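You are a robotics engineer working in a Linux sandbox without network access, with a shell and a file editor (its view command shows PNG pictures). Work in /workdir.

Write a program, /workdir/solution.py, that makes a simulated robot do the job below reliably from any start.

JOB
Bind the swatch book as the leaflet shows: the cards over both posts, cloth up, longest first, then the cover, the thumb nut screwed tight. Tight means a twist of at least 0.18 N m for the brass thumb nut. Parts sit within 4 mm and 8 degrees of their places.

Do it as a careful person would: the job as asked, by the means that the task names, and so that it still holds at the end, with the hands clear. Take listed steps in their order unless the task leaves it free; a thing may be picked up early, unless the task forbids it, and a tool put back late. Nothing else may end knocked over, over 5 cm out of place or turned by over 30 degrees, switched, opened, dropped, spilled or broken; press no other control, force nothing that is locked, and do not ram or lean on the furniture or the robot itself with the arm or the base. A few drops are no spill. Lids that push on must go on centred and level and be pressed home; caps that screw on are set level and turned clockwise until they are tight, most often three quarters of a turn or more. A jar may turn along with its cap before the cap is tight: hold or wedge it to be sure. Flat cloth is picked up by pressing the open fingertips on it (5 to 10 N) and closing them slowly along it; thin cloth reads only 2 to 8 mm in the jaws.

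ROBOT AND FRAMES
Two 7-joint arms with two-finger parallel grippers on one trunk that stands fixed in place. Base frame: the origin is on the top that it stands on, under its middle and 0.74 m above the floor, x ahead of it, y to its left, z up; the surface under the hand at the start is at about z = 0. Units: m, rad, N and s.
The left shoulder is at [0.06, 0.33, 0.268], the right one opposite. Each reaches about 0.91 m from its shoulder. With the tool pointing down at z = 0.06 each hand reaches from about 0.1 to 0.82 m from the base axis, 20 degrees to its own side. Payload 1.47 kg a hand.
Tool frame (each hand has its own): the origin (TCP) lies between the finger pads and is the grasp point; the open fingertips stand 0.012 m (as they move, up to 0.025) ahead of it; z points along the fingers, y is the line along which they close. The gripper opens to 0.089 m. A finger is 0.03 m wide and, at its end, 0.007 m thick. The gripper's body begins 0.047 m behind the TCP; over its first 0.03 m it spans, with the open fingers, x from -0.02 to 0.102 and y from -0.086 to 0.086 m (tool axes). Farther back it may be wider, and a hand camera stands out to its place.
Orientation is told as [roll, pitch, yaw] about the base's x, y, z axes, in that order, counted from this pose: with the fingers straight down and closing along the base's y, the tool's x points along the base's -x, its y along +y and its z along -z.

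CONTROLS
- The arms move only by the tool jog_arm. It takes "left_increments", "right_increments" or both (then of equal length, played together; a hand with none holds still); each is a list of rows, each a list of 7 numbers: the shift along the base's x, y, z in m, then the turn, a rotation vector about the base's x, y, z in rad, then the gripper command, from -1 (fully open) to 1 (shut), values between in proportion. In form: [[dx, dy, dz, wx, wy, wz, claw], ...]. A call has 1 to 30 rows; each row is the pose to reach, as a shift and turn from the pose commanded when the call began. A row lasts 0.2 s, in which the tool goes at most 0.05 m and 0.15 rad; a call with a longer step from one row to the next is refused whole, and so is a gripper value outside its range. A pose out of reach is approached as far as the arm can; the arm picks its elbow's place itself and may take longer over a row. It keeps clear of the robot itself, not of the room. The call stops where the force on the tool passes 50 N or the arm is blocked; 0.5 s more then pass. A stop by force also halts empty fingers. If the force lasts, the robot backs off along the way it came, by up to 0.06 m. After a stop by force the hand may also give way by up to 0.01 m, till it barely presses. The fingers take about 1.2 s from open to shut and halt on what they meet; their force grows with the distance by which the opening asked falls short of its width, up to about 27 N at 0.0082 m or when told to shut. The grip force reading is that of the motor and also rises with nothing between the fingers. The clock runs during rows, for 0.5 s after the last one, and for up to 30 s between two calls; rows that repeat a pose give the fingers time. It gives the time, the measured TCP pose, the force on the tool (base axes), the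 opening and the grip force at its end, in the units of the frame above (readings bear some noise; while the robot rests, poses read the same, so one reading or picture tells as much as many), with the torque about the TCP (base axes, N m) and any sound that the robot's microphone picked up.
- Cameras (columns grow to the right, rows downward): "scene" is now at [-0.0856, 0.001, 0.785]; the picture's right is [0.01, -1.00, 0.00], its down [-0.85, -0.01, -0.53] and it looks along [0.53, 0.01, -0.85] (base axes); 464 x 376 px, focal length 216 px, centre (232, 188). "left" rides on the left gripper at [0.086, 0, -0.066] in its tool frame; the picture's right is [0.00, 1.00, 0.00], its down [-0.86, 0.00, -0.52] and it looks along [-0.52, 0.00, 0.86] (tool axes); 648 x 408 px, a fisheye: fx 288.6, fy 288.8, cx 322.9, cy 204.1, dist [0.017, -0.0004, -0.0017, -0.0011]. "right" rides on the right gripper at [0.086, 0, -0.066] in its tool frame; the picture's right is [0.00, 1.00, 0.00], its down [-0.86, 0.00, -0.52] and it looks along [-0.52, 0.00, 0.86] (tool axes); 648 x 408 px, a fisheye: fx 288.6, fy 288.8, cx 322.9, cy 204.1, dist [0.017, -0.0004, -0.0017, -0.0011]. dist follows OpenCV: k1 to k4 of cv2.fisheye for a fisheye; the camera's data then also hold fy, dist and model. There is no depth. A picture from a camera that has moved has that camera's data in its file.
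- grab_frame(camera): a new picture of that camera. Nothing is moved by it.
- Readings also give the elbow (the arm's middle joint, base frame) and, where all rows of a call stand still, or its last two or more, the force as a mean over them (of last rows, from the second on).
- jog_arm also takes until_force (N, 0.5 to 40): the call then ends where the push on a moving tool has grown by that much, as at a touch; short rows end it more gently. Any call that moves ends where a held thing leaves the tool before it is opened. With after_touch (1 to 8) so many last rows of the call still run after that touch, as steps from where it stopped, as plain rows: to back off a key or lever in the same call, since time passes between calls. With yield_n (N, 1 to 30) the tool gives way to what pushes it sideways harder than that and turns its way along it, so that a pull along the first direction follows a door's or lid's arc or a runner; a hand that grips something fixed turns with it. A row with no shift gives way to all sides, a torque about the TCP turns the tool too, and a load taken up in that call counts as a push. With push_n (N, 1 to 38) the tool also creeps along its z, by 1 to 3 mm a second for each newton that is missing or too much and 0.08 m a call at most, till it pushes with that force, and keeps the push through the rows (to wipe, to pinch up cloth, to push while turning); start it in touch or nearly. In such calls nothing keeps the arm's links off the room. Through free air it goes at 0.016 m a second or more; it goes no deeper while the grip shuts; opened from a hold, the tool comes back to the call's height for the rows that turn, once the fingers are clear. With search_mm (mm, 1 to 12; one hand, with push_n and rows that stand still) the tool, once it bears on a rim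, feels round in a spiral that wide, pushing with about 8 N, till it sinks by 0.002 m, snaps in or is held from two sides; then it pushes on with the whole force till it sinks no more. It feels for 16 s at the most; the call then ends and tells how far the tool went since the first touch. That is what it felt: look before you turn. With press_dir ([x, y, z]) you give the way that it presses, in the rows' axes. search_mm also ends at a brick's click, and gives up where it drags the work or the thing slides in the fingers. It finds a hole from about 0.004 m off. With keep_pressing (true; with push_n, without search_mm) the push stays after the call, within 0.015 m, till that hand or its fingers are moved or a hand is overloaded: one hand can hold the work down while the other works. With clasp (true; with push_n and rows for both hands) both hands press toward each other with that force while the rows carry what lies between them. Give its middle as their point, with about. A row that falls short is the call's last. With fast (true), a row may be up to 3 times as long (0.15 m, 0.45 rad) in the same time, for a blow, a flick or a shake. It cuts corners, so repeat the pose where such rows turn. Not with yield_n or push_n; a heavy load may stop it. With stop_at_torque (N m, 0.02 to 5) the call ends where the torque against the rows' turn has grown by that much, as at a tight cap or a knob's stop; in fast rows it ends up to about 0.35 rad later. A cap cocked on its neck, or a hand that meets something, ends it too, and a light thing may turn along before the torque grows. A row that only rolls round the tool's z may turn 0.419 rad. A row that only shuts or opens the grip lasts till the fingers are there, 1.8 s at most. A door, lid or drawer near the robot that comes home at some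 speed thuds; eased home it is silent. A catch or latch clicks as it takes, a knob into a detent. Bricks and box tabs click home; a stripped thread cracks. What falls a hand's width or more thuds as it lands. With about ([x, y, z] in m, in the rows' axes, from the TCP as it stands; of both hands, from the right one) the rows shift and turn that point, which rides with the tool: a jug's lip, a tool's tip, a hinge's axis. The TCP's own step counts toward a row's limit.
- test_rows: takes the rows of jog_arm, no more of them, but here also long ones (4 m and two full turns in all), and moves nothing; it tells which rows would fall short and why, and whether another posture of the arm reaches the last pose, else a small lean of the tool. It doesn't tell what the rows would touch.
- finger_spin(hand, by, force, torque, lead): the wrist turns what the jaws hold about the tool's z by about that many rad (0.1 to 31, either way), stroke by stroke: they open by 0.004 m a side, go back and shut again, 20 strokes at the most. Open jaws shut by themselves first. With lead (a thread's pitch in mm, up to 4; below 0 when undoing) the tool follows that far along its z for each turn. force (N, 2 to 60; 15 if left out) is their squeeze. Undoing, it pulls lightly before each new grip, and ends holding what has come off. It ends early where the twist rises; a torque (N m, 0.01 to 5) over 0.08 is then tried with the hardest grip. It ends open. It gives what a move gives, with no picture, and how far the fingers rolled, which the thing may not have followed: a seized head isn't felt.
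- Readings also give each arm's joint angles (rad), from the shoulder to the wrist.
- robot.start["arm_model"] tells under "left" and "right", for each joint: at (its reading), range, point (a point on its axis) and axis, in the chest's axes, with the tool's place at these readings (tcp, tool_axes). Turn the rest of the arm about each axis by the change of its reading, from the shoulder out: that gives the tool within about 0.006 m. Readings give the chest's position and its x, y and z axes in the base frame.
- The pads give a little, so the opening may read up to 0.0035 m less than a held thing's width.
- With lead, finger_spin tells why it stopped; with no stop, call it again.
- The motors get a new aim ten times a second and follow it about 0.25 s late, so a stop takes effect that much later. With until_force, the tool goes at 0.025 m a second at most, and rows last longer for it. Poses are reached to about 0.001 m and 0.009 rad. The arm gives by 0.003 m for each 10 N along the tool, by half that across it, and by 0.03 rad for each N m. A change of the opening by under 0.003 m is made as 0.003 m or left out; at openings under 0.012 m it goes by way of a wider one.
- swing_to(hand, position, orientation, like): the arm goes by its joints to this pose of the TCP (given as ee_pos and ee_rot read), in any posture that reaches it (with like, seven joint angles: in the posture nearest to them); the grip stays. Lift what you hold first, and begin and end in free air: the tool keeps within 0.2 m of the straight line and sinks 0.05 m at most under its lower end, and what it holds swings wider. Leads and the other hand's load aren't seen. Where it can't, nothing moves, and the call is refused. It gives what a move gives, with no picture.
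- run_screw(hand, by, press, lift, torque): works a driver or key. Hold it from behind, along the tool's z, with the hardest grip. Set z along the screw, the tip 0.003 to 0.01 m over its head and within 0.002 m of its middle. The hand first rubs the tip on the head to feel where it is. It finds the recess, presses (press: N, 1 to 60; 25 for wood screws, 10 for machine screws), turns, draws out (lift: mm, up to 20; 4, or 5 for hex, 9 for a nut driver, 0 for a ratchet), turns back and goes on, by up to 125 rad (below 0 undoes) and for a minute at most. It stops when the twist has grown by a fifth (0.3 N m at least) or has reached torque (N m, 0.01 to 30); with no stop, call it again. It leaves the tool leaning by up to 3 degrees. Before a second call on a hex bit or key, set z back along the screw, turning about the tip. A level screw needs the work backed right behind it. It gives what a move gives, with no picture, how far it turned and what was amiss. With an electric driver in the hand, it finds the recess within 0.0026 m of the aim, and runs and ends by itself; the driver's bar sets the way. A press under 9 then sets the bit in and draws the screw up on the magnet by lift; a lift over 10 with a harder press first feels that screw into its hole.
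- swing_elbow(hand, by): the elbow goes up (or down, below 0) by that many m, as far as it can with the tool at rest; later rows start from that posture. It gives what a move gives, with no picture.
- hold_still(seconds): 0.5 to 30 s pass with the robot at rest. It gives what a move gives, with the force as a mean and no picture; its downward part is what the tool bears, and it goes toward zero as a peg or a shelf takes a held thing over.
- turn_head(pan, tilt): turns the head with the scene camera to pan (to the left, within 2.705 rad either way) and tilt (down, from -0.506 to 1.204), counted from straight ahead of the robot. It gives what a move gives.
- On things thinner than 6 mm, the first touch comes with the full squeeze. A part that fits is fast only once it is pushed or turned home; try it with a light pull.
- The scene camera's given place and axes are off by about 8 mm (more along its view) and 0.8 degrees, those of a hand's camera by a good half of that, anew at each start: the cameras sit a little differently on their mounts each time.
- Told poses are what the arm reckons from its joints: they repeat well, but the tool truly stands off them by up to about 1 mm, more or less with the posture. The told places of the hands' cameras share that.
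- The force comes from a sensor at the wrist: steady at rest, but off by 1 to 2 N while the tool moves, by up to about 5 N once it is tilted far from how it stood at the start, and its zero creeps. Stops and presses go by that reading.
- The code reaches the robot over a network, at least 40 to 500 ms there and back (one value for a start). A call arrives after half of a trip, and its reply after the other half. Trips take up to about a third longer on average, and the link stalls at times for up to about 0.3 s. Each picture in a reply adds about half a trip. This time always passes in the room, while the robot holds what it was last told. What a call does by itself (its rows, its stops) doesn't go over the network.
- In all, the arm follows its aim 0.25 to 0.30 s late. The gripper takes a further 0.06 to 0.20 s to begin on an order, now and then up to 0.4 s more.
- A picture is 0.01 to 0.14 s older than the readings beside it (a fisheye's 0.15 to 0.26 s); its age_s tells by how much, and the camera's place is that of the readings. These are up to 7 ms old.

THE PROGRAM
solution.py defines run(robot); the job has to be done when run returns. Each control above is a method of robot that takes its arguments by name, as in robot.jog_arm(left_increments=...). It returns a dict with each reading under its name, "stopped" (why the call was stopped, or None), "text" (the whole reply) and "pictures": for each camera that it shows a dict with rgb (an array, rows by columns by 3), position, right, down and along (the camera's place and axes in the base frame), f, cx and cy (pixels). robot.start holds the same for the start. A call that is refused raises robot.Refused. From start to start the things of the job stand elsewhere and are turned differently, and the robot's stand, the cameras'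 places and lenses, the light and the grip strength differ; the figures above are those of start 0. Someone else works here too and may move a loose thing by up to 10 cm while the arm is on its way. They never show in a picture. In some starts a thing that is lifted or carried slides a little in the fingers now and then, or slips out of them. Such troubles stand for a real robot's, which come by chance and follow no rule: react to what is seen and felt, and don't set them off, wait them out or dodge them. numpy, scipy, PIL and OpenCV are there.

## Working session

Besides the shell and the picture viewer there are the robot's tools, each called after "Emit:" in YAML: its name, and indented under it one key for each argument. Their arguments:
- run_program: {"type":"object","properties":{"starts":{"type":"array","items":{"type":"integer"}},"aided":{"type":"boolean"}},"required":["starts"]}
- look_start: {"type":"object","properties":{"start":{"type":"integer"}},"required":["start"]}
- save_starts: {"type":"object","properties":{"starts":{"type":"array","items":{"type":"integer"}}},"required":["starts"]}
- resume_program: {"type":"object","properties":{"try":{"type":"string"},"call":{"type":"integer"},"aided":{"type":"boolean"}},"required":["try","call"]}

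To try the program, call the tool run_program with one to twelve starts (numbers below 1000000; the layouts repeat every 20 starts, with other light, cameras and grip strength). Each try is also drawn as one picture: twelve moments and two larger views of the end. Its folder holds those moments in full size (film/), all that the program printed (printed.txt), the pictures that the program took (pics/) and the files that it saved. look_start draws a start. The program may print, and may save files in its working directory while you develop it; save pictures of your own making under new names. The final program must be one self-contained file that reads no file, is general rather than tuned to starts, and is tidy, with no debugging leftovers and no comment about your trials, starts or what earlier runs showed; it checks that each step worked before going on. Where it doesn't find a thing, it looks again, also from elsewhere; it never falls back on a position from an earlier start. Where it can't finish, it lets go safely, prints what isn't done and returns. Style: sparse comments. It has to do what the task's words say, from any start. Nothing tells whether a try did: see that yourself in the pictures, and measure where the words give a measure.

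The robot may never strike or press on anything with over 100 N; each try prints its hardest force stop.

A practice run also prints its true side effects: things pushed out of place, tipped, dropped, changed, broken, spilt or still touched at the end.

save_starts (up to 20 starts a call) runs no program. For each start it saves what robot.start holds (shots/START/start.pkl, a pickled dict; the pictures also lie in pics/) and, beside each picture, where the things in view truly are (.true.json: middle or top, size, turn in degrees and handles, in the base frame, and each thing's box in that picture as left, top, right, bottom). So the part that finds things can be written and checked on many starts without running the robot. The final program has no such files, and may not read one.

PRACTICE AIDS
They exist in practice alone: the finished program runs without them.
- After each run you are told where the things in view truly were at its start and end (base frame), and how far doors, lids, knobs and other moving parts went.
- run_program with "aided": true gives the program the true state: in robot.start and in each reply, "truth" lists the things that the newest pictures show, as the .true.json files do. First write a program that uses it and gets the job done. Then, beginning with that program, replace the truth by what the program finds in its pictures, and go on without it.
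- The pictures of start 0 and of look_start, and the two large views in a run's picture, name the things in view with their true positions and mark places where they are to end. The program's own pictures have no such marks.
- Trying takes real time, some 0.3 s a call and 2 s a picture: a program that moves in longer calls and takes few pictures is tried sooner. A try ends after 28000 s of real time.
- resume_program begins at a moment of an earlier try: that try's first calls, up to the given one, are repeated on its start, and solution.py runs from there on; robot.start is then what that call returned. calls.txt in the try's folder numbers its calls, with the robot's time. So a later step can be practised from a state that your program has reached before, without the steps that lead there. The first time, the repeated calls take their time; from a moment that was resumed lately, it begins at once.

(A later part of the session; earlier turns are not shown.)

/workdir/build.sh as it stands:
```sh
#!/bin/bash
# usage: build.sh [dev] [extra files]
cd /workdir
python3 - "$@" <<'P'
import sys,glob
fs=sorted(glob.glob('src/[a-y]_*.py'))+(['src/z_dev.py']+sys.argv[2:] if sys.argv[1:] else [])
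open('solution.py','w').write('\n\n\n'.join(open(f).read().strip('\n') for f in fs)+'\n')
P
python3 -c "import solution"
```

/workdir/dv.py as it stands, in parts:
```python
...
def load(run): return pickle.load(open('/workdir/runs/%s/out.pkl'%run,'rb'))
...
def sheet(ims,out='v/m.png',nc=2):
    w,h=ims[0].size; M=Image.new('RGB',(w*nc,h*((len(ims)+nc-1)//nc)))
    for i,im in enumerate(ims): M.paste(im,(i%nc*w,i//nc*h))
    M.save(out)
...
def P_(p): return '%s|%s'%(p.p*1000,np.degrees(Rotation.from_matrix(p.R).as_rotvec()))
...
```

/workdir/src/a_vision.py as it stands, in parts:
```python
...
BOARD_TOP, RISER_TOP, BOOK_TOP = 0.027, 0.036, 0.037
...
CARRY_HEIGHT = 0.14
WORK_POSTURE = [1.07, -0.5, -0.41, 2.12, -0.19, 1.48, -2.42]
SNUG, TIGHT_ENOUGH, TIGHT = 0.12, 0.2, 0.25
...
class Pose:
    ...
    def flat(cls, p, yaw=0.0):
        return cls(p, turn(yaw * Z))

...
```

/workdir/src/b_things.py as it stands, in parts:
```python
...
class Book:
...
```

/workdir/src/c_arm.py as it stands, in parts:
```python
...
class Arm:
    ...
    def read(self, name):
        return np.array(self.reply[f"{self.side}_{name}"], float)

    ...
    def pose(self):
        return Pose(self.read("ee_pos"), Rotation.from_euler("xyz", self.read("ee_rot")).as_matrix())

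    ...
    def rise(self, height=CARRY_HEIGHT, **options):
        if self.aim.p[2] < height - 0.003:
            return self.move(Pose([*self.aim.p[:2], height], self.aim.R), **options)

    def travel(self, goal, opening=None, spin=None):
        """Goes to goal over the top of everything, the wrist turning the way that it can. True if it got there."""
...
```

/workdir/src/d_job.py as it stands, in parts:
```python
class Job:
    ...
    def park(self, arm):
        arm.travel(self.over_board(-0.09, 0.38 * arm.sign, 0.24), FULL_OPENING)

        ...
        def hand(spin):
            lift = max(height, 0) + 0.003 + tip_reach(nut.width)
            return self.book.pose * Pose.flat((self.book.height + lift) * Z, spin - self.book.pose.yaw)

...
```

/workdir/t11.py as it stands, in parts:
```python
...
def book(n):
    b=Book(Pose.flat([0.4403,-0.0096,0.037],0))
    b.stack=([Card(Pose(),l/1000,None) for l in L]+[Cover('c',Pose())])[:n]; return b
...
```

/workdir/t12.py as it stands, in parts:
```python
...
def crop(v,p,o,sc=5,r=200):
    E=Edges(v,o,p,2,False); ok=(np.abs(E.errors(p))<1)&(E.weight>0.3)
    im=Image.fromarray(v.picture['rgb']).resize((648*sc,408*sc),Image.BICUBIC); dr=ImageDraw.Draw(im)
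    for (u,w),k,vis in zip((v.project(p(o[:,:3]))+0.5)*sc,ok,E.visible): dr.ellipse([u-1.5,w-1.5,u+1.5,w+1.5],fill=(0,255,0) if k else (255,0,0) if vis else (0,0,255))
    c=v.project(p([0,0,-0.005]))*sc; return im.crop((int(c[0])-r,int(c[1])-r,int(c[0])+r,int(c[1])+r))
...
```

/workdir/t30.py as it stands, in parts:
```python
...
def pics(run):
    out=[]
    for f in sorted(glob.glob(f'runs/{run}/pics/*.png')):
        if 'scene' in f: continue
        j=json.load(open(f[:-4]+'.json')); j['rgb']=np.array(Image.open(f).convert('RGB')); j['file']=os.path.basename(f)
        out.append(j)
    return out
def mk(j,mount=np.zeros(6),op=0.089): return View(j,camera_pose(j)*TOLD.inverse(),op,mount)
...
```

```bash
cd /workdir && cat > t50.py <<'E'
from t30 import *
run=sys.argv[1]; a,b=int(sys.argv[2]),int(sys.argv[3])
P=pics(run); sel=[j for j in P if a<=int(j['file'][:3])<=b]
for j in sel: print(j['file'],P_(mk(j).hand))
ims=[]
for j in sel[:12]:
    im=Image.fromarray(j['rgb']).crop((74,0,574,408)); ImageDraw.Draw(im).text((5,5),j['file']+' '+str((mk(j).hand.p*1000).round()),fill=(255,255,0)); ims.append(im.resize((400,326)))
sheet(ims,nc=4)
E
python t50.py 031_start134 285 434; ls runs/031_start134/film
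```

```text
285_right.png [412.66  50.53 140.25]|[-0.15 -0.23 -0.  ]
288_left.png [413.83  50.99 140.11]|[ 0.2   0.06 -0.03]
290_left.png [414.57 130.69 140.56]|[ 0.24  0.03 -0.06]
292_left.png [320.81 264.89 140.09]|[0.75 0.15 0.95]
295_left.png [316.02 270.96 134.68]|[1.3  0.37 1.43]
301_left.png [300.03 293.62 140.  ]|[2.81 0.59 2.91]
303_left.png [296.7  299.78 133.19]|[2.79 0.53 2.89]
310_left.png [283.41 321.06 139.94]|[4.35 0.73 4.35]
312_left.png [280.59 325.79 129.73]|[4.3  0.74 4.4 ]
320_left.png [273.4  338.14 140.06]|[4.83 0.87 5.1 ]
322_left.png [272.49 340.04 129.35]|[4.83 0.88 5.1 ]
329_left.png [269.36 343.04 139.39]|[4.93 0.48 5.57]
331_left.png [269.38 343.16 134.  ]|[4.94 0.47 5.56]
338_left.png [266.12 348.46 139.52]|[4.65 0.45 6.06]
340_left.png [264.48 347.94 119.32]|[4.1  0.25 6.07]
348_left.png [261.9  348.59 139.62]|[4.64 0.26 6.29]
350_left.png [261.02 348.53 119.03]|[4.26 0.07 6.27]
357_left.png [261.81 348.36 139.34]|[4.56 0.3  6.47]
359_left.png [260.65 349.18 119.48]|[4.59 0.35 6.45]
366_left.png [261.68 348.88 139.81]|[4.58 0.19 6.26]
368_left.png [260.86 348.74 119.75]|[4.24 0.06 6.22]
376_left.png [261.6  348.85 139.35]|[4.66 0.3  6.45]
378_left.png [261.24 348.8  118.77]|[4.16 0.3  6.45]
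385_left.png [262.01 348.5  139.65]|[4.64 0.23 6.3 ]
387_left.png [261.69 348.33 119.41]|[4.14 0.2  6.29]
394_left.png [261.91 348.75 140.04]|[4.47 0.03 6.52]
396_left.png [260.85 348.91 119.44]|[4.5  0.1  6.48]
404_left.png [261.23 348.89 139.44]|[4.41 0.29 6.46]
406_left.png [260.61 348.69 119.3 ]|[4.47 0.32 6.42]
413_left.png [261.37 348.6  139.72]|[4.35 0.36 6.38]
415_left.png [260.3  348.6  118.96]|[4.32 0.25 6.34]
422_left.png [261.53 348.36 139.08]|[ 4.37 -0.21  6.34]
424_left.png [260.71 348.88 119.37]|[4.31 0.25 6.33]
432_left.png [261.4  348.39 139.36]|[ 4.76 -0.02  6.33]
434_left.png [261.58 348.05 129.75]|[ 4.26 -0.07  6.34]
00_0s.png
01_19s.png
02_69s.png
03_115s.png
04_142s.png
05_171s.png
06_217s.png
07_257s.png
08_302s.png
09_354s.png
10_437s.png
11_499s.png
```

View /workdir/v/m.png

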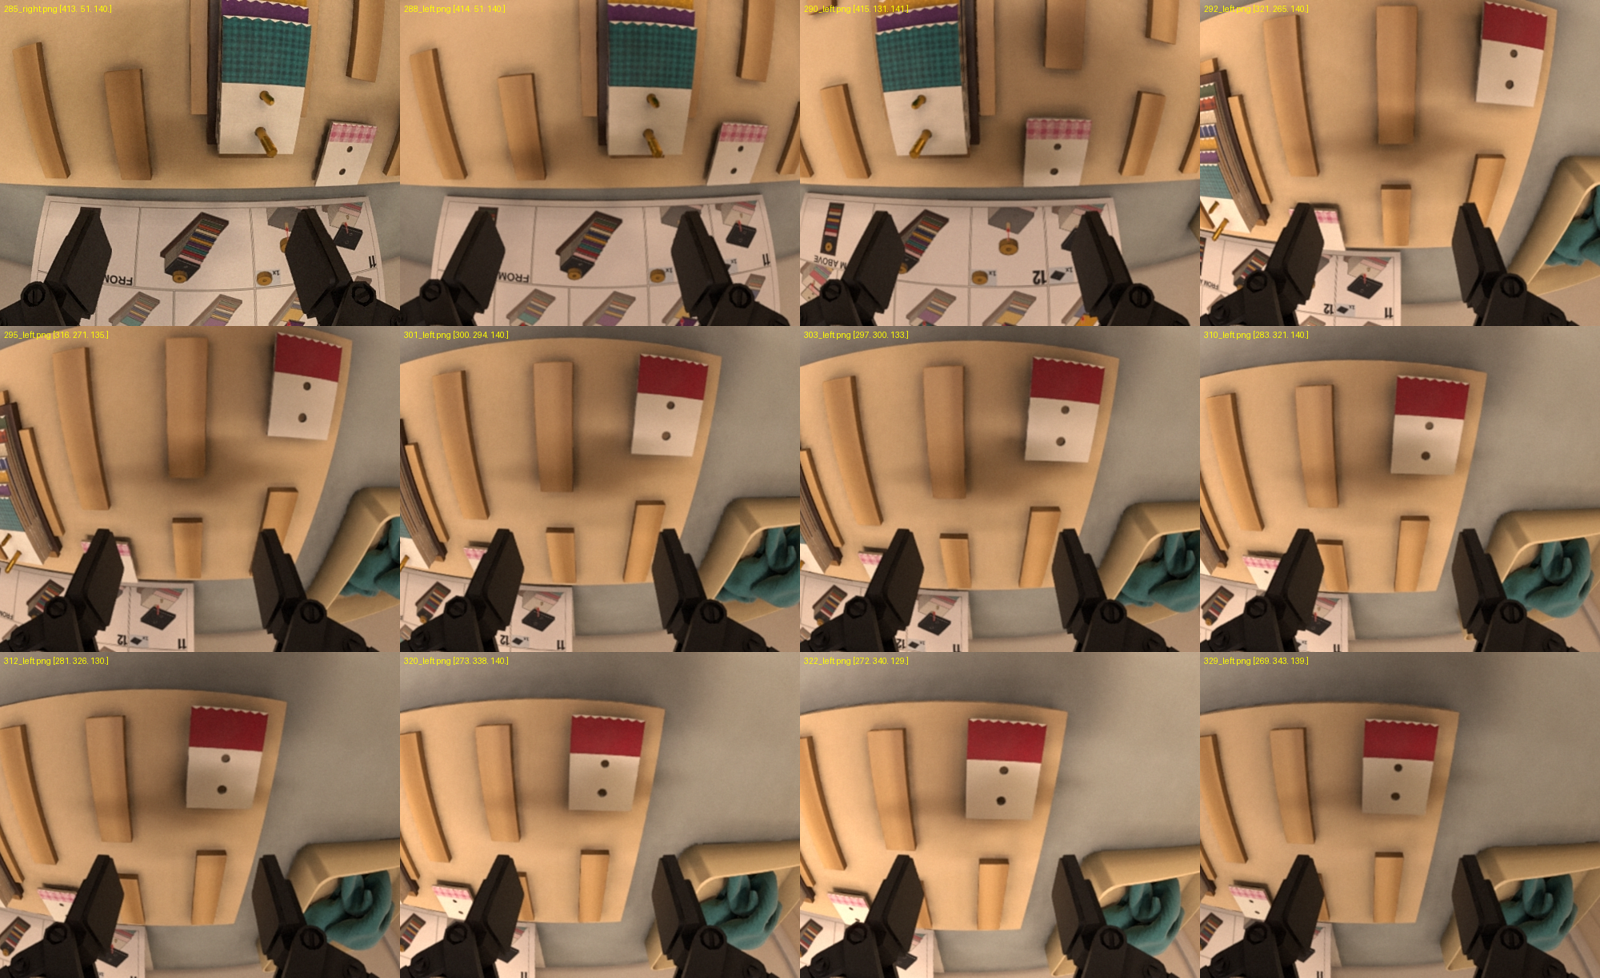

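```bash
cd /workdir && rm -rf src_031 && cp -r src src_031 && grep -n "WORK_POSTURE" src/*.py && cat x2.py | head -50 && cat > solution.py <<'E'
import numpy as np
from scipy.spatial.transform import Rotation
W = None
def show(tag, r):
    print(tag, r.get("time_s"), "pos", r["left_ee_pos"], "rot", r["left_ee_rot"], "q", r["left_joint angles"], "elbow", r["left_elbow"], "F", r["left_force"], "stopped", r["stopped"])
    print("    ", r["text"].split("head pan")[-1][20:].replace("\n", " / ")[:400])
def rows(r, goal, rest=2):
    d = np.array(goal) - r["left_ee_pos"]
    w = Rotation.from_euler("xyz", r["left_ee_rot"]).inv().as_rotvec()
    n = int(np.ceil(max(np.linalg.norm(d) / 0.04, np.linalg.norm(w) / 0.14, 1)))
    return [[*(d * min(k / n, 1)).tolist(), *(w * min(k / n, 1)).tolist(), -0.5] for k in range(1, n + rest + 1)]
def run(robot):
    r = robot.start
    show("start", r)
    print(r["right_joint angles"], r["right_elbow"])
    print(r.get("arm_model"))
    print(robot.test_rows(left_increments=rows(r, [0.262, 0.355, 0.14]))["text"])
    r = robot.jog_arm(left_increments=rows(r, [0.262, 0.355, 0.14])); show("go", r)
    r = robot.jog_arm(left_increments=rows(r, [0.262, 0.355, 0.14])); show("go", r)
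    r = robot.jog_arm(left_increments=rows(r, [0.36, 0.2, 0.33])); show("up", r)
    try:
        r = robot.swing_to(hand="left", position=[0.36, 0.2, 0.33], orientation=[0, 0, 0], like=WP); show("swing", r)
    except robot.Refused as e:
        print("refused", e)
    r = robot.jog_arm(left_increments=rows(r, [0.262, 0.355, 0.14])); show("go", r)
    r = robot.jog_arm(left_increments=rows(r, [0.262, 0.355, 0.075])); show("down", r)
    r = robot.jog_arm(left_increments=rows(r, [0.262, 0.355, 0.14])); show("up", r)
    r = robot.jog_arm(left_increments=rows(r, [0.39, 0.09, 0.14])); show("book", r)
E
grep -h "^WORK_POSTURE" src/*.py | sed 's/WORK_POSTURE/WP/' >> solution.py; tail -2 solution.py
```

```text
src/a_vision.py:30:WORK_POSTURE = [1.07, -0.5, -0.41, 2.12, -0.19, 1.48, -2.42]
src/c_arm.py:82:            if np.abs(self.read("joint angles") - WORK_POSTURE).max() > 1.5:
src/c_arm.py:85:                                                     orientation=[0, 0, 0], like=WORK_POSTURE)
_RNG=None; _PLAN={}
def _drop(arm):
    _LOG.append('!!!! DROP %s at %s'%(arm.part.name,_P(arm.pose))); print('DROP',arm.part.name,arm.pose.p,_ST['t'])
    arm.move(opening=arm.part.width+0.004,rest=1); arm.move(opening=0,rest=2)
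_travel=Arm.travel
def _travel2(s,goal,opening=None,spin=None):
    k=_PLAN.get(s.part.name) if s.part and _sys._getframe(1).f_code.co_name=='thread' else None
    if isinstance(k,float):
        del _PLAN[s.part.name]
        _travel(s,Pose(s.aim.p+k*(goal.p-s.aim.p),goal.R)); _drop(s)
    if k=='droop':
        del _PLAN[s.part.name]; J=_ST['job']
        tip=J.book.pose*Pose((POST_HEIGHT+0.002)*Z,turn(0.6*Y))*Pose((-0.013,0,0.004))*s.held.inverse()
        _travel(s,tip.shifted(0.04*Z)); s.move(tip); s.move(tip.shifted(-0.024*Z),step=0.003,rest=2,until_force=32); s.move(tip.shifted(0.06*Z))
        _LOG.append('!!!! DROOP'); _travel(s,Pose([goal.p[0],goal.p[1],0.15],goal.R)); return True
    return _travel(s,goal,opening,spin)
Arm.travel=_travel2
def _exp(self):
    _ST['job']=self; self.find_book()
    for arm in self.arms: self.park(arm)
    self.take_stock([view for arm in self.arms for view in self.calibrate(arm)])
    for i,k in _TABLE(self).items(): _PLAN[self.parts[i].name]=k
    print(_PLAN)
    for part in getattr(self,'todo',self.parts):
        if _PLAN.get(part.name)=='flip':
            arm=self.arm_for(part.pose.p); g=part.grip_at
            pg=self.plan_grip
            if isinstance(part,Nut): self.plan_grip=lambda p,q:(q,0.046,0.006)
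            else: part.grip_at=part.extent[1]+0.01
            assert self.pick(arm,part); self.plan_grip=pg; part.grip_at=g
            self.lift(arm); arm=self.turn_over(arm); self.put_back(arm); print('FLIPPED',part.name,_ST['t']); _LOG.append('!!!! FLIPPED')
        self.add(part); print(part.name,'is on',_ST['t'])
Job.run=_exp
    r = robot.jog_arm(left_increments=rows(r, [0.39, 0.09, 0.14])); show("book", r)
WP = [1.07, -0.5, -0.41, 2.12, -0.19, 1.48, -2.42]
```

Emit:
resume_program:
  try: "031_start134"
  call: 261

```text
start 134: the program ran to its end; ended at 385 s after 9 calls; force stops 0; side effects: none; picture: runs/032_start134/film.png
truly, at the start (base frame, m): green swatch card middle [0.282, 0.185, 0.038], turned -90.0 degrees; orange swatch card middle [0.383, -0.09, 0.038], turned -90.0 degrees; cream swatch card middle [0.389, 0.355, 0.038], turned -90.0 degrees; blue swatch card middle [0.265, 0.27, 0.038], turned -90.0 degrees; yellow swatch card middle [0.4, -0.005, 0.038], turned -90.0 degrees; purple swatch card middle [0.405, 0.27, 0.038], turned -90.0 degrees; teal swatch card middle [0.249, -0.005, 0.038], turned -90.0 degrees; red swatch card middle [0.243, 0.355, 0.038], turned -90.0 degrees; pink swatch card middle [0.422, 0.185, 0.038], turned -90.0 degrees; black book cover middle [0.232, -0.09, 0.04], turned -90.0 degrees; brass thumb nut middle [0.31, -0.175, 0.035], turned -90.0 degrees; swatch book back middle [0.33, 0.09, 0.061], turned -90.0 degrees; swatch book leaflet middle [0.595, 0.065, 0.133], turned -91.0 degrees; swatch work board middle [0.33, 0.09, 0.018], turned -90.0 degrees
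truly, at the end (base frame, m): green swatch card middle [0.33, 0.09, 0.039], turned -90.0 degrees; orange swatch card middle [0.335, 0.09, 0.043], turned -90.0 degrees; cream swatch card middle [0.341, 0.09, 0.047], turned -90.0 degrees; blue swatch card middle [0.347, 0.09, 0.051], turned -90.0 degrees; yellow swatch card middle [0.352, 0.09, 0.055], turned -90.0 degrees; purple swatch card middle [0.357, 0.089, 0.059], turned -90.0 degrees; teal swatch card middle [0.363, 0.09, 0.063], turned -90.0 degrees; red swatch card middle [0.243, 0.355, 0.038], turned -90.0 degrees; pink swatch card middle [0.422, 0.185, 0.038], turned -90.0 degrees; black book cover middle [0.232, -0.09, 0.04], turned -90.0 degrees; brass thumb nut middle [0.31, -0.175, 0.035], turned -90.0 degrees; swatch book back middle [0.33, 0.09, 0.061], turned -90.0 degrees; swatch work board middle [0.33, 0.09, 0.018], turned -90.0 degrees; swatch book leaflet middle [0.595, 0.065, 0.133], turned -91.0 degrees; checked neckerchief middle [0.492, -0.419, 0.021], its own corners [[0.464, -0.456, 0.001], [0.391, -0.37, 0.004], [0.465, -0.356, 0.025], [0.62, -0.507, 0.001]], 26% lying open
004, -0.0002, -1.0]]}, 'right': {'at': [0.76411, -0.2419, -0.09303, 1.96751, -0.02269, 1.41476, -2.46563], 'range': [[-3.05433, 3.05433], [-2.02458, 2.05949], [-3.05433, 3.05433], [-0.05236, 3.15905], [-3.05433, 3.05433], [-1.65806, 3.10669], [-3.05433, 3.05433]], 'point': [[0.06, -0.33, 0.0], [0.06, -0.33, 0.0], [0.0093, -0.3786, 0.2845], [0.0493, -0.347, 0.297], [0.3234, -0.1287, 0.3204], [0.3234, -0.1287, 0.3204], [0.3827, -0.0811, 0.2234]], 'axis': [[0.0, 0.0, 1.0], [-0.6919, 0.7219, 0.0], [-0.173, -0.1658, 0.9709], [-0.6239, 0.7812, 0.0222], [0.7698, 0.6192, -0.1552], [-0.6268, 0.7792, -0.0002], [0.0004, 0.0001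, -1.0]], 'slides': [False, False, False, False, False, False, False], 'tcp': [0.3827, -0.0811, 0.0736], 'tool_axes': [[-1.0, -0.0015, -0.0004], [-0.0015, 1.0, 0.0001], [0.0004, 0.0001, -1.0]]}}
left hand would fall short: row 5, 6, 7, 8, 9 (row 5: joint 1, 7 at its end (1 is at the shoulder); short by 0.04 m and 0.017 rad; another posture of the arm reaches the last pose)
go 371.2 pos [0.3272, 0.2579, 0.1398] rot [0.007, 0.002, 0.007] q [3.06, 0.599, -2.777, 2.815, 0.25, 0.913, -3.067] elbow [-0.0631, 0.3008, 0.5381] F [-0.2, -0.5, 0.0] stopped None
     7]
go 372.0 pos [0.3227, 0.2648, 0.1396] rot [0.016, 0.005, 0.016] q [3.049, 0.621, -2.78, 2.829, 0.243, 0.927, -3.07] elbow [-0.068, 0.2989, 0.5351] F [0.0, -0.6, -0.2] stopped None
     7]
up 374.2 pos [0.3598, 0.1993, 0.3304] rot [0.005, 0.0, 0.004] q [2.841, 0.618, -2.623, 2.215, 0.286, 1.484, -3.028] elbow [-0.059, 0.2658, 0.533] F [0.1, -0.6, -0.1] stopped None
     7]
swing 377.7 pos [0.3597, 0.1999, 0.3304] rot [0.002, -0.001, 0.002] q [1.005, -0.588, -0.436, 2.224, -0.241, 1.464, -2.48] elbow [0.0131, 0.446, 0.538] F [-0.2, -0.6, -0.1] stopped None
     7]
go 380.1 pos [0.2624, 0.3542, 0.1393] rot [-0.003, 0.0, 0.0] q [0.541, -1.175, -0.693, 2.979, -0.654, 1.299, -2.709] elbow [-0.141, 0.49, 0.418] F [0.2, -0.5, 0.0] stopped None
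     7]
down 381.5 pos [0.2618, 0.3561, 0.0755] rot [-0.003, 0.0, 0.0] q [0.496, -0.991, -0.89, 3.086, -0.859, 1.026, -2.698] elbow [-0.1201, 0.4739, 0.456] F [0.1, -0.4, 0.1] stopped None
     7]
up 382.9 pos [0.262, 0.3546, 0.1396] rot [0.005, 0.002, 0.0] q [0.55, -1.175, -0.689, 2.979, -0.66, 1.306, -2.698] elbow [-0.14, 0.491, 0.4181] F [-0.2, -0.4, 0.0] stopped None
     7]
book 385.4 pos [0.3897, 0.0895, 0.1399] rot [0.0, 0.003, 0.0] q [1.293, -0.098, -0.66, 2.4, -0.08, 0.824, -2.45] elbow [0.0939, 0.3269, 0.5639] F [0.4, -0.4, 0.2] stopped None
     7]
```

```bash
cd /workdir && head -c 700 runs/032_start134/printed.txt; echo; cat > x8.py <<'E'
def _exp(self):
    self.board=Pose.flat((0.39,0.09,BOOK_TOP),0); self.book=Book(self.board)
    def show(tag,arm):
        print(tag,arm.side[0],(arm.pose.p*1000).round().astype(int),'q',arm.read('joint angles').round(2),'el',arm.read('elbow').round(2), 'short' in arm.reply['text'])
    for arm in self.arms: show('start',arm)
    for bx,by in ((0.39,0.09),(0.44,-0.06)):
        self.board=Pose.flat((bx,by,BOOK_TOP),0); self.book=Book(self.board)
        for arm in self.arms:
            arm.rise(0.28); arm.travel(Pose((0.36,0.2*arm.sign,0.33)))
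            arm.reply=self.robot.swing_to(hand=arm.side,position=[0.36,0.2*arm.sign,0.33],orientation=[0,0,0],like=WORK_POSTURE); arm.aim=arm.pose
            show('swung',arm); self.park(arm); show('park',arm)
            for x,y in ((0,0.095),(0.02,0.265),(-0.07,0.18),(0.02,0.18),(-0.13,0.265),(-0.13,0.095)):
                for yy in (-0.04,0.04):
                    arm.travel(self.book.pose*Pose((0.025,yy*arm.sign,CARRY_HEIGHT-BOOK_TOP)))
                show('book',arm)
                arm.travel(Pose((bx+x,by+y*arm.sign,0.14))); show('card',arm)
                arm.travel(Pose((bx-0.02,by,0.14)))
                self.park(arm); show('park',arm)
Job.run=_exp
Job.finish=lambda s:None
_init=Job.__init__
def _init2(s,robot):
    robot.start['pictures'].update(robot.grab_frame(camera='right')['pictures']); _init(s,robot)
Job.__init__=_init2
E
./build.sh dev x8.py
```

```text
start 369.6 pos [0.4145, 0.1307, 0.1403] rot [0.005, 0.002, -0.002] q [2.512, 0.192, -2.012, 2.398, 0.229, 0.843, -2.805] elbow [0.0601, 0.2719, 0.56] F [-0.1, -0.6, 0.0] stopped None
     
[1.126, -1.134, -0.656, 2.635, -0.592, 1.55, -2.316] [-0.0179, -0.5678, 0.429]
{'left': {'at': [0.9142, -0.80704, -0.50807, 2.20243, -0.36111, 1.67133, -2.63248], 'range': [[-3.05433, 3.05433], [-2.02458, 2.05949], [-3.05433, 3.05433], [-0.05236, 3.15905], [-3.05433, 3.05433], [-1.65806, 3.10669], [-3.05433, 3.05433]], 'point': [[0.06, 0.33, 0.0], [0.06, 0.33, 0.0], [-0.0692, 0.4976, 0.2027], [-0.0296, 0.4881, 0.2358], [0.275, 0.3497, 0.3425], [0.275, 0.3497, 0.3425], [0.3414, 0.3127, 0.2455]], 'axis': [[
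```

Emit:
resume_program:
  try: "031_start134"
  call: 261

```text
start 134: the program ran to its end; ended at 683 s after 137 calls; force stops 0; side effects: none; picture: runs/033_start134/film.png
truly, at the start (base frame, m): green swatch card middle [0.282, 0.185, 0.038], turned -90.0 degrees; orange swatch card middle [0.383, -0.09, 0.038], turned -90.0 degrees; cream swatch card middle [0.389, 0.355, 0.038], turned -90.0 degrees; blue swatch card middle [0.265, 0.27, 0.038], turned -90.0 degrees; yellow swatch card middle [0.4, -0.005, 0.038], turned -90.0 degrees; purple swatch card middle [0.405, 0.27, 0.038], turned -90.0 degrees; teal swatch card middle [0.249, -0.005, 0.038], turned -90.0 degrees; red swatch card middle [0.243, 0.355, 0.038], turned -90.0 degrees; pink swatch card middle [0.422, 0.185, 0.038], turned -90.0 degrees; black book cover middle [0.232, -0.09, 0.04], turned -90.0 degrees; brass thumb nut middle [0.31, -0.175, 0.035], turned -90.0 degrees; swatch book back middle [0.33, 0.09, 0.061], turned -90.0 degrees; swatch book leaflet middle [0.595, 0.065, 0.133], turned -91.0 degrees; swatch work board middle [0.33, 0.09, 0.018], turned -90.0 degrees
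truly, at the end (base frame, m): green swatch card middle [0.33, 0.09, 0.039], turned -90.0 degrees; orange swatch card middle [0.335, 0.09, 0.043], turned -90.0 degrees; cream swatch card middle [0.341, 0.09, 0.047], turned -90.0 degrees; blue swatch card middle [0.347, 0.09, 0.051], turned -90.0 degrees; yellow swatch card middle [0.352, 0.09, 0.055], turned -90.0 degrees; purple swatch card middle [0.357, 0.089, 0.059], turned -90.0 degrees; teal swatch card middle [0.363, 0.09, 0.063], turned -90.0 degrees; red swatch card middle [0.243, 0.355, 0.038], turned -90.0 degrees; pink swatch card middle [0.422, 0.185, 0.038], turned -90.0 degrees; black book cover middle [0.232, -0.09, 0.04], turned -90.0 degrees; brass thumb nut middle [0.31, -0.175, 0.035], turned -90.0 degrees; checked neckerchief middle [0.492, -0.419, 0.021], its own corners [[0.464, -0.456, 0.001], [0.391, -0.37, 0.004], [0.465, -0.356, 0.025], [0.62, -0.507, 0.001]], 26% lying open; swatch book back middle [0.33, 0.09, 0.061], turned -90.0 degrees; swatch work board middle [0.33, 0.09, 0.018], turned -90.0 degrees; teal t-shirt middle [0.478, 0.604, 0.036], its own corners (two of the hem, then the upper outer ends) [[0.469, 0.622, 0.025], [0.463, 0.601, 0.005], [0.538, 0.585, 0.005], [0.373, 0.58, 0.012]], the middle of its top edge [0.474, 0.542, 0.005], 19% lying open; sample basket middle [0.47, 0.6, 0.03], turned -90.0 degrees
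9   0.34  0.97 -2.66] el [0.12 0.19 0.52] False
card l [310 206 140] q [ 1.16 -0.71 -0.71  2.79 -0.53  1.   -2.26] el [0.03 0.49 0.52] False
park l [350 321 240] q [ 1.01 -0.93 -0.74  2.53 -0.58  1.42 -2.53] el [-0.02  0.53  0.47] False
book l [466 -20 140] q [ 1.46  0.44 -0.84  1.89  0.39  0.98 -2.7 ] el [0.12 0.18 0.52] False
card l [311  35 140] q [ 1.77 -0.23 -0.89  2.47 -0.24  0.84 -2.09] el [0.11 0.36 0.56] False
park l [350 320 240] q [ 1.09 -0.98 -0.78  2.52 -0.63  1.46 -2.48] el [-0.01  0.54  0.46] False
swung r [ 360 -200  330] q [ 1.01 -0.59 -0.44  2.22 -0.24  1.46 -2.48] el [ 0.01 -0.45  0.54] False
park r [ 350 -440  240] q [ 0.71 -0.9  -0.82  2.47 -0.62  1.42 -2.91] el [-0.07 -0.49  0.48] False
book r [ 465 -100  140] q [ 1.29  0.14 -0.79  2.18  0.14  0.86 -2.73] el [ 0.12 -0.27  0.55] False
card r [ 440 -155  140] q [ 1.26 -0.06 -0.82  2.36 -0.06  0.83 -2.67] el [ 0.1  -0.33  0.56] False
park r [ 350 -440  240] q [ 0.75 -0.93 -0.84  2.47 -0.64  1.44 -2.88] el [-0.07 -0.5   0.47] False
book r [ 465 -100  140] q [ 1.36  0.16 -0.87  2.18  0.16  0.87 -2.75] el [ 0.12 -0.26  0.55] False
card r [ 461 -325  140] q [ 1.14 -0.22 -1.11  2.42 -0.27  0.85 -2.92] el [ 0.08 -0.39  0.56] False
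park r [ 350 -441  240] q [ 0.77 -0.94 -0.85  2.47 -0.66  1.45 -2.87] el [-0.07 -0.51  0.47] False
book r [ 465 -100  140] q [ 1.4   0.16 -0.91  2.18  0.18  0.87 -2.76] el [ 0.11 -0.26  0.55] False
card r [ 370 -240  140] q [ 1.14 -0.55 -0.86  2.66 -0.51  0.94 -2.46] el [ 0.04 -0.46  0.54] False
park r [ 351 -440  240] q [ 0.81 -0.98 -0.87  2.46 -0.69  1.48 -2.84] el [-0.07 -0.52  0.46] False
book r [ 465 -100  140] q [ 1.51  0.19 -1.02  2.18  0.22  0.87 -2.79] el [ 0.11 -0.25  0.55] False
card r [ 460 -240  140] q [ 1.43 -0.19 -1.19  2.38 -0.23  0.85 -2.74] el [ 0.1  -0.37  0.56] False
park r [ 350 -440  240] q [ 0.85 -1.02 -0.88  2.45 -0.72  1.52 -2.81] el [-0.06 -0.53  0.45] False
book r [ 465 -100  139] q [ 1.64  0.25 -1.17  2.18  0.3   0.89 -2.86] el [ 0.1  -0.23  0.55] False
card r [ 311 -325  140] q [ 0.88 -1.   -0.86  2.84 -0.75  1.21 -2.5 ] el [-0.05 -0.53  0.46] False
park r [ 350 -440  240] q [ 0.88 -1.05 -0.89  2.45 -0.74  1.54 -2.78] el [-0.06 -0.54  0.44] False
book r [ 465 -100  139] q [ 2.48 -0.28 -1.92  2.18 -0.34  0.9  -2.38] el [ 0.17 -0.35  0.54] False
card r [ 311 -156  140] q [ 1.43 -0.63 -0.83  2.71 -0.55  0.97 -2.09] el [ 0.08 -0.48  0.52] False
park r [ 350 -440  240] q [ 0.9  -1.08 -0.9   2.45 -0.76  1.56 -2.76] el [-0.06 -0.54  0.44] False
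```

```bash
cd /workdir; cat runs/033_start134/printed.txt
```

```text
start l [414 131 140] q [ 2.51  0.19 -2.01  2.4   0.23  0.84 -2.8 ] el [0.06 0.27 0.56] False
start r [ 300 -290  240] q [ 1.13 -1.13 -0.66  2.64 -0.59  1.55 -2.32] el [-0.02 -0.57  0.43] False
swung l [359 200 330] q [ 1.   -0.59 -0.44  2.23 -0.24  1.46 -2.48] el [0.01 0.45 0.54] False
park l [300 469 240] q [ 0.67 -1.16 -0.82  2.53 -0.73  1.61 -2.9 ] el [-0.12  0.52  0.42] False
book l [415 130 140] q [ 1.49 -0.13 -0.97  2.4  -0.15  0.83 -2.52] el [0.1  0.34 0.56] False
card l [390 184 140] q [ 1.32 -0.37 -0.9   2.54 -0.38  0.87 -2.43] el [0.08 0.41 0.55] False
park l [300 470 240] q [ 0.7  -1.19 -0.82  2.52 -0.75  1.63 -2.88] el [-0.11  0.53  0.41] False
book l [416 130 140] q [ 1.57 -0.15 -1.05  2.4  -0.18  0.83 -2.49] el [0.11 0.35 0.56] False
card l [410 355 140] q [ 1.06 -0.58 -1.1   2.55 -0.63  0.98 -2.72] el [0.03 0.48 0.53] False
park l [300 470 240] q [ 0.7  -1.19 -0.83  2.53 -0.75  1.64 -2.88] el [-0.11  0.53  0.41] False
book l [415 129 140] q [ 1.63 -0.17 -1.11  2.4  -0.2   0.84 -2.47] el [0.11 0.35 0.56] False
card l [321 270 140] q [ 1.03 -0.84 -0.81  2.81 -0.65  1.1  -2.38] el [-0.01  0.52  0.49] False
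park l [300 470 240] q [ 0.73 -1.22 -0.83  2.52 -0.77  1.66 -2.85] el [-0.11  0.54  0.4 ] False
book l [416 130 140] q [ 1.73 -0.2  -1.2   2.39 -0.25  0.85 -2.44] el [0.12 0.36 0.56] False
card l [410 270 140] q [ 1.29 -0.53 -1.09  2.54 -0.58  0.96 -2.52] el [0.07 0.47 0.53] False
park l [301 470 240] q [ 0.76 -1.24 -0.84  2.52 -0.78  1.68 -2.84] el [-0.11  0.54  0.4 ] False
book l [416 130 140] q [ 1.78 -0.24 -1.25  2.39 -0.3   0.86 -2.4 ] el [0.12 0.37 0.56] False
card l [261 354 140] q [ 0.69 -1.3  -0.81  2.96 -0.77  1.43 -2.58] el [-0.13  0.53  0.38] False
park l [300 470 240] q [ 0.77 -1.25 -0.84  2.52 -0.79  1.69 -2.83] el [-0.1   0.54  0.39] False
book l [415 129 140] q [ 1.8  -0.25 -1.26  2.39 -0.31  0.86 -2.39] el [0.12 0.38 0.56] False
card l [261 184 140] q [ 1.3  -0.88 -0.7   2.87 -0.59  1.1  -2.04] el [0.04 0.53 0.48] False
park l [300 469 240] q [ 0.78 -1.26 -0.84  2.52 -0.8   1.7  -2.82] el [-0.1   0.55  0.39] False
swung r [ 360 -200  330] q [ 1.01 -0.59 -0.44  2.22 -0.24  1.47 -2.48] el [ 0.01 -0.45  0.54] False
park r [ 300 -290  240] q [ 0.82 -0.97 -0.49  2.66 -0.4   1.41 -2.54] el [-0.07 -0.5   0.47] False
book r [414  50 140] q [ 1.16  0.28 -0.37  1.97  0.13  0.91 -2.41] el [ 0.13 -0.22  0.54] False
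card r [390  -5 140] q [ 1.15  0.1  -0.38  2.2   0.05  0.85 -2.4 ] el [ 0.11 -0.27  0.56] False
park r [ 300 -290  240] q [ 0.84 -0.98 -0.5   2.66 -0.42  1.42 -2.53] el [-0.07 -0.51  0.47] False
book r [415  50 140] q [ 1.2   0.28 -0.41  1.98  0.14  0.91 -2.42] el [ 0.12 -0.22  0.54] False
card r [ 410 -175  140] q [ 1.06 -0.2  -0.64  2.49 -0.17  0.82 -2.59] el [ 0.08 -0.36  0.56] False
park r [ 300 -290  240] q [ 0.86 -0.99 -0.51  2.66 -0.43  1.42 -2.51] el [-0.06 -0.51  0.47] False
book r [415  50 140] q [ 1.26  0.29 -0.47  1.98  0.16  0.91 -2.44] el [ 0.12 -0.22  0.53] False
card r [320 -90 140] q [ 1.21 -0.29 -0.46  2.58 -0.18  0.83 -2.26] el [ 0.07 -0.38  0.56] False
park r [ 300 -291  240] q [ 0.89 -1.01 -0.53  2.66 -0.45  1.44 -2.49] el [-0.06 -0.52  0.46] False
book r [415  49 140] q [ 1.31  0.3  -0.53  1.97  0.18  0.92 -2.45] el [ 0.12 -0.21  0.53] False
card r [410 -90 139] q [ 1.21 -0.04 -0.6   2.35 -0.03  0.82 -2.52] el [ 0.1  -0.31  0.56] False
park r [ 300 -290  240] q [ 0.93 -1.03 -0.56  2.65 -0.48  1.45 -2.46] el [-0.05 -0.53  0.46] False
book r [415  50 140] q [ 1.36  0.31 -0.58  1.97  0.21  0.92 -2.47] el [ 0.12 -0.21  0.53] False
card r [ 260 -175  140] q [ 1.15 -0.77 -0.51  2.88 -0.42  1.   -2.14] el [ 0.01 -0.5   0.51] False
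park r [ 299 -290  240] q [ 0.97 -1.05 -0.58  2.65 -0.5   1.47 -2.43] el [-0.05 -0.54  0.45] False
book r [415  50 140] q [ 1.4   0.32 -0.62  1.97  0.23  0.92 -2.48] el [ 0.11 -0.2   0.53] False
card r [260  -5 141] q [ 1.61 -0.2  -0.58  2.49 -0.15  0.82 -2.  ] el [ 0.09 -0.34  0.56] False
park r [ 299 -290  240] q [ 1.01 -1.07 -0.6   2.65 -0.52  1.49 -2.4 ] el [-0.04 -0.55  0.45] False
swung l [360 200 330] q [ 1.01 -0.59 -0.44  2.22 -0.24  1.46 -2.48] el [0.01 0.45 0.54] False
park l [350 320 240] q [ 0.82 -0.82 -0.63  2.55 -0.46  1.33 -2.66] el [-0.04  0.49  0.5 ] False
book l [465 -20 140] q [ 1.2   0.36 -0.54  1.9   0.22  0.94 -2.58] el [0.14 0.2  0.53] False
card l [440  35 140] q [ 1.21  0.17 -0.57  2.13  0.12  0.87 -2.57] el [0.12 0.25 0.55] False
park l [350 321 240] q [ 0.86 -0.84 -0.65  2.54 -0.48  1.35 -2.64] el [-0.04  0.5   0.49] False
book l [465 -20 140] q [ 1.23  0.36 -0.56  1.9   0.24  0.95 -2.59] el [0.14 0.2  0.53] False
card l [460 206 140] q [ 1.01 -0.06 -0.71  2.36 -0.05  0.83 -2.8 ] el [0.1  0.33 0.56] False
park l [350 321 240] q [ 0.88 -0.84 -0.66  2.54 -0.49  1.35 -2.63] el [-0.04  0.5   0.49] False
book l [465 -19 140] q [ 1.27  0.37 -0.62  1.9   0.26  0.95 -2.61] el [0.13 0.2  0.53] False
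card l [370 120 140] q [ 1.26 -0.24 -0.66  2.51 -0.19  0.83 -2.4 ] el [0.08 0.37 0.56] False
park l [350 320 240] q [ 0.93 -0.87 -0.7   2.54 -0.52  1.38 -2.59] el [-0.03  0.51  0.49] False
book l [465 -19 140] q [ 1.31  0.38 -0.66  1.9   0.28  0.96 -2.62] el [0.13 0.2  0.52] False
card l [460 120 140] q [ 1.27  0.08 -0.79  2.24  0.08  0.84 -2.72] el [0.11 0.28 0.56] False
park l [350 320 240] q [ 0.97 -0.9  -0.72  2.53 -0.55  1.4  -2.57] el [-0.03  0.52  0.48] False
book l [465 -20 140] q [ 1.39  0.41 -0.75  1.9   0.34  0.97 -2.66] el [0.12 0.19 0.52] False
card l [310 206 140] q [ 1.16 -0.71 -0.71  2.79 -0.53  1.   -2.26] el [0.03 0.49 0.52] False
park l [350 321 240] q [ 1.01 -0.93 -0.74  2.53 -0.58  1.42 -2.53] el [-0.02  0.53  0.47] False
book l [466 -20 140] q [ 1.46  0.44 -0.84  1.89  0.39  0.98 -2.7 ] el [0.12 0.18 0.52] False
card l [311  35 140] q [ 1.77 -0.23 -0.89  2.47 -0.24  0.84 -2.09] el [0.11 0.36 0.56] False
park l [350 320 240] q [ 1.09 -0.98 -0.78  2.52 -0.63  1.46 -2.48] el [-0.01  0.54  0.46] False
swung r [ 360 -200  330] q [ 1.01 -0.59 -0.44  2.22 -0.24  1.46 -2.48] el [ 0.01 -0.45  0.54] False
park r [ 350 -440  240] q [ 0.71 -0.9  -0.82  2.47 -0.62  1.42 -2.91] el [-0.07 -0.49  0.48] False
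book r [ 465 -100  140] q [ 1.29  0.14 -0.79  2.18  0.14  0.86 -2.73] el [ 0.12 -0.27  0.55] False
card r [ 440 -155  140] q [ 1.26 -0.06 -0.82  2.36 -0.06  0.83 -2.67] el [ 0.1  -0.33  0.56] False
park r [ 350 -440  240] q [ 0.75 -0.93 -0.84  2.47 -0.64  1.44 -2.88] el [-0.07 -0.5   0.47] False
book r [ 465 -100  140] q [ 1.36  0.16 -0.87  2.18  0.16  0.87 -2.75] el [ 0.12 -0.26  0.55] False
card r [ 461 -325  140] q [ 1.14 -0.22 -1.11  2.42 -0.27  0.85 -2.92] el [ 0.08 -0.39  0.56] False
park r [ 350 -441  240] q [ 0.77 -0.94 -0.85  2.47 -0.66  1.45 -2.87] el [-0.07 -0.51  0.47] False
book r [ 465 -100  140] q [ 1.4   0.16 -0.91  2.18  0.18  0.87 -2.76] el [ 0.11 -0.26  0.55] False
card r [ 370 -240  140] q [ 1.14 -0.55 -0.86  2.66 -0.51  0.94 -2.46] el [ 0.04 -0.46  0.54] False
park r [ 351 -440  240] q [ 0.81 -0.98 -0.87  2.46 -0.69  1.48 -2.84] el [-0.07 -0.52  0.46] False
book r [ 465 -100  140] q [ 1.51  0.19 -1.02  2.18  0.22  0.87 -2.79] el [ 0.11 -0.25  0.55] False
card r [ 460 -240  140] q [ 1.43 -0.19 -1.19  2.38 -0.23  0.85 -2.74] el [ 0.1  -0.37  0.56] False
park r [ 350 -440  240] q [ 0.85 -1.02 -0.88  2.45 -0.72  1.52 -2.81] el [-0.06 -0.53  0.45] False
book r [ 465 -100  139] q [ 1.64  0.25 -1.17  2.18  0.3   0.89 -2.86] el [ 0.1  -0.23  0.55] False
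card r [ 311 -325  140] q [ 0.88 -1.   -0.86  2.84 -0.75  1.21 -2.5 ] el [-0.05 -0.53  0.46] False
park r [ 350 -440  240] q [ 0.88 -1.05 -0.89  2.45 -0.74  1.54 -2.78] el [-0.06 -0.54  0.44] False
book r [ 465 -100  139] q [ 2.48 -0.28 -1.92  2.18 -0.34  0.9  -2.38] el [ 0.17 -0.35  0.54] False
card r [ 311 -156  140] q [ 1.43 -0.63 -0.83  2.71 -0.55  0.97 -2.09] el [ 0.08 -0.48  0.52] False
park r [ 350 -440  240] q [ 0.9  -1.08 -0.9   2.45 -0.76  1.56 -2.76] el [-0.06 -0.54  0.44] False
```

```bash
cd /workdir && python - <<'E'
import pickle,glob,numpy as np
W=np.array([1.07, -0.5, -0.41, 2.12, -0.19, 1.48, -2.42])
for f in sorted(glob.glob('shots/*/start.pkl'),key=lambda f:int(f.split('/')[1])):
    s=pickle.load(open(f,'rb'))
    print(f.split('/')[1],*[ '%s %s dev %.2f %s |'%(np.round(s[k+'_ee_pos'],2),np.round(s[k+'_joint angles'],1),np.abs(np.array(s[k+'_joint angles'])-W).max(),np.round(s[k+'_ee_rot'],1)[2]) for k in('left','right')])
E
sed -n 1,45p src/a_vision.py
```

```text
0 [0.4  0.23 0.29] [ 1.2 -0.6 -0.7  2.2 -0.4  1.4 -2.5] dev 0.30 0.0 | [ 0.38 -0.09  0.35] [ 0.8 -0.3 -0.1  2.  -0.   1.4 -2.5] dev 0.29 0.0 |
1 [0.42 0.19 0.3 ] [ 0.7 -0.3 -0.3  2.2 -0.1  1.3 -2.7] dev 0.39 0.0 | [ 0.36 -0.15  0.33] [ 1.  -0.5 -0.4  2.2 -0.2  1.4 -2.4] dev 0.04 0.0 |
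2 [0.36 0.15 0.34] [ 1.1 -0.5 -0.4  2.1 -0.2  1.5 -2.4] dev 0.02 0.0 | [ 0.42 -0.2   0.29] [ 1.4 -0.6 -0.8  2.2 -0.4  1.4 -2.4] dev 0.43 -0.0 |
3 [0.36 0.15 0.35] [ 1.1 -0.5 -0.4  2.1 -0.2  1.5 -2.4] dev 0.03 0.0 | [ 0.41 -0.22  0.31] [ 1.4 -0.6 -0.8  2.2 -0.4  1.5 -2.4] dev 0.39 0.0 |
4 [0.37 0.12 0.32] [ 1.1 -0.4 -0.4  2.1 -0.1  1.4 -2.4] dev 0.13 0.0 | [ 0.42 -0.19  0.27] [ 1.4 -0.5 -0.9  2.2 -0.4  1.3 -2.4] dev 0.46 0.0 |
5 [0.36 0.15 0.37] [ 1.1 -0.5 -0.4  2.  -0.2  1.5 -2.4] dev 0.10 0.0 | [ 0.41 -0.21  0.28] [ 1.4 -0.6 -0.8  2.2 -0.4  1.4 -2.4] dev 0.43 0.0 |
6 [0.41 0.22 0.27] [ 0.7 -0.4 -0.3  2.3 -0.1  1.2 -2.7] dev 0.42 0.0 | [ 0.37 -0.14  0.37] [ 1.  -0.4 -0.3  2.  -0.1  1.5 -2.4] dev 0.10 0.0 |
7 [0.43 0.16 0.27] [ 0.7 -0.2 -0.2  2.2 -0.1  1.2 -2.7] dev 0.38 0.0 | [ 0.42 -0.19  0.29] [ 1.4 -0.5 -0.9  2.1 -0.4  1.4 -2.4] dev 0.44 0.0 |
8 [0.35 0.18 0.36] [ 1.1 -0.6 -0.4  2.1 -0.2  1.5 -2.4] dev 0.07 0.0 | [ 0.37 -0.12  0.3 ] [ 1.  -0.4 -0.4  2.2 -0.1  1.3 -2.4] dev 0.16 0.0 |
9 [0.36 0.16 0.37] [ 1.1 -0.5 -0.4  2.1 -0.2  1.5 -2.4] dev 0.07 0.0 | [ 0.34 -0.19  0.34] [ 1.1 -0.6 -0.4  2.2 -0.3  1.5 -2.4] dev 0.13 0.0 |
10 [0.39 0.07 0.31] [ 0.7 -0.2 -0.   2.  -0.   1.3 -2.5] dev 0.39 0.0 | [ 0.41 -0.21  0.27] [ 1.4 -0.6 -0.8  2.3 -0.5  1.3 -2.4] dev 0.44 0.0 |
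11 [0.36 0.15 0.35] [ 1.1 -0.5 -0.4  2.1 -0.2  1.5 -2.4] dev 0.01 -0.0 | [ 0.34 -0.19  0.35] [ 1.1 -0.6 -0.4  2.2 -0.2  1.5 -2.4] dev 0.11 -0.0 |
12 [0.37 0.12 0.31] [ 1.1 -0.4 -0.4  2.1 -0.2  1.4 -2.4] dev 0.12 0.0 | [ 0.44 -0.15  0.28] [ 1.5 -0.3 -0.9  2.1 -0.3  1.3 -2.5] dev 0.48 0.0 |
13 [0.41 0.21 0.29] [ 1.5 -0.6 -0.9  2.2 -0.5  1.4 -2.4] dev 0.47 0.0 | [ 0.38 -0.1   0.3 ] [ 0.8 -0.3 -0.2  2.1 -0.1  1.3 -2.5] dev 0.23 0.0 |
14 [0.27 0.67 0.28] [-0.7 -0.3 -0.3  2.2 -0.1  1.2  2.2] dev 4.63 -0.0 | [ 0.45 -0.11  0.27] [ 0.5 -0.1 -0.   2.   0.   1.2 -2.6] dev 0.55 0.0 |
15 [0.38 0.11 0.32] [ 0.9 -0.3 -0.2  2.1 -0.1  1.4 -2.5] dev 0.19 0.0 | [ 0.43 -0.16  0.28] [ 1.4 -0.4 -0.9  2.1 -0.3  1.3 -2.5] dev 0.48 0.0 |
16 [0.36 0.16 0.35] [ 1.1 -0.5 -0.4  2.1 -0.2  1.5 -2.4] dev 0.02 0.0 | [ 0.41 -0.22  0.31] [ 1.4 -0.6 -0.8  2.2 -0.4  1.5 -2.4] dev 0.39 0.0 |
17 [0.44 0.14 0.27] [ 0.7 -0.2 -0.2  2.1 -0.   1.2 -2.6] dev 0.37 0.0 | [ 0.4  -0.23  0.3 ] [ 1.3 -0.7 -0.8  2.2 -0.5  1.4 -2.4] dev 0.38 0.0 |
18 [0.35 0.17 0.34] [ 1.1 -0.6 -0.4  2.2 -0.2  1.5 -2.4] dev 0.06 0.0 | [ 0.42 -0.2   0.3 ] [ 1.4 -0.6 -0.8  2.1 -0.4  1.4 -2.4] dev 0.43 0.0 |
19 [0.41 0.21 0.28] [ 1.4 -0.6 -0.9  2.2 -0.5  1.4 -2.4] dev 0.47 0.0 | [ 0.49 -0.1   0.28] [ 0.3  0.   0.2  1.9 -0.   1.2 -2.6] dev 0.80 0.0 |
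34 [0.4  0.37 0.27] [-1.  -0.6  0.7  2.3  0.4  1.3  2.7] dev 5.08 0.0 | [ 0.46 -0.02  0.27] [ 0.4  0.1  0.2  1.8 -0.   1.2 -2.5] dev 0.65 0.0 |
39 [0.42 0.2  0.31] [ 1.2 -0.4 -0.7  2.1 -0.3  1.4 -2.5] dev 0.29 0.0 | [ 0.38 -0.08  0.32] [ 0.7 -0.2 -0.1  2.  -0.   1.3 -2.5] dev 0.34 0.0 |
54 [0.32 0.23 0.37] [ 1.2 -0.8 -0.5  2.2 -0.3  1.7 -2.4] dev 0.28 0.0 | [ 0.38 -0.09  0.35] [ 0.8 -0.2 -0.1  1.9 -0.   1.5 -2.5] dev 0.27 -0.0 |
74 [0.38 0.26 0.35] [ 1.3 -0.8 -0.7  2.1 -0.5  1.6 -2.4] dev 0.31 0.0 | [ 0.46 -0.02  0.32] [ 0.4  0.1  0.2  1.7 -0.   1.4 -2.5] dev 0.64 0.0 |
"""Binds the swatch book: cards (longest first) and cover over both posts, then the thumb nut."""
import contextlib
import copy
import itertools

import cv2
import numpy as np
from scipy.optimize import least_squares
from scipy.spatial.transform import Rotation

# Sizes of the things, in m. A part's frame has its origin in the top of its front hole,
# x toward its head end and z up; the book's origin is the foot of its threaded post.
CARD_COUNT = 9
WIDTH = 0.052
HEAD = 0.016
PIN = -0.024
CLOTH = -0.031
CARD_THICK, COVER_THICK, NUT_THICK = 0.004, 0.008, 0.015
NUT_RADIUS, RIM_HEIGHT, BOSS_RADIUS, BOSS_HEIGHT = 0.014, 0.011, 0.007, 0.004
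BOOK_WIDTH, BOOK_LENGTH, BOOK_HEAD = 0.066, 0.168, 0.024
POST_HEIGHT, PIN_HEIGHT = 0.057, 0.044
BOARD_TOP, RISER_TOP, BOOK_TOP = 0.027, 0.036, 0.037
BOARD_EXTENT = 0.074, -0.194, 0.31
RISER_WIDTH, RISER_INSET, FENCE_WIDTH = 0.028, 0.006, 0.015
LEAFLET_FOOT, LEAFLET_SLOPE = 0.1, 1.37
THREAD_PITCH, THREAD_LEAD_IN = 0.001, 0.007

FULL_OPENING = 0.089
CARRY_HEIGHT = 0.14
WORK_POSTURE = [1.07, -0.5, -0.41, 2.12, -0.19, 1.48, -2.42]
SNUG, TIGHT_ENOUGH, TIGHT = 0.12, 0.2, 0.25

UP, DOWN, ASKEW = 1, -1, 0
X, Y, Z = np.eye(3)


def unit(v):
    return v / (np.linalg.norm(v, axis=-1, keepdims=True) + 1e-12)


def turn(rotvec):
    return Rotation.from_rotvec(rotvec).as_matrix()


def wrap(angle):
```

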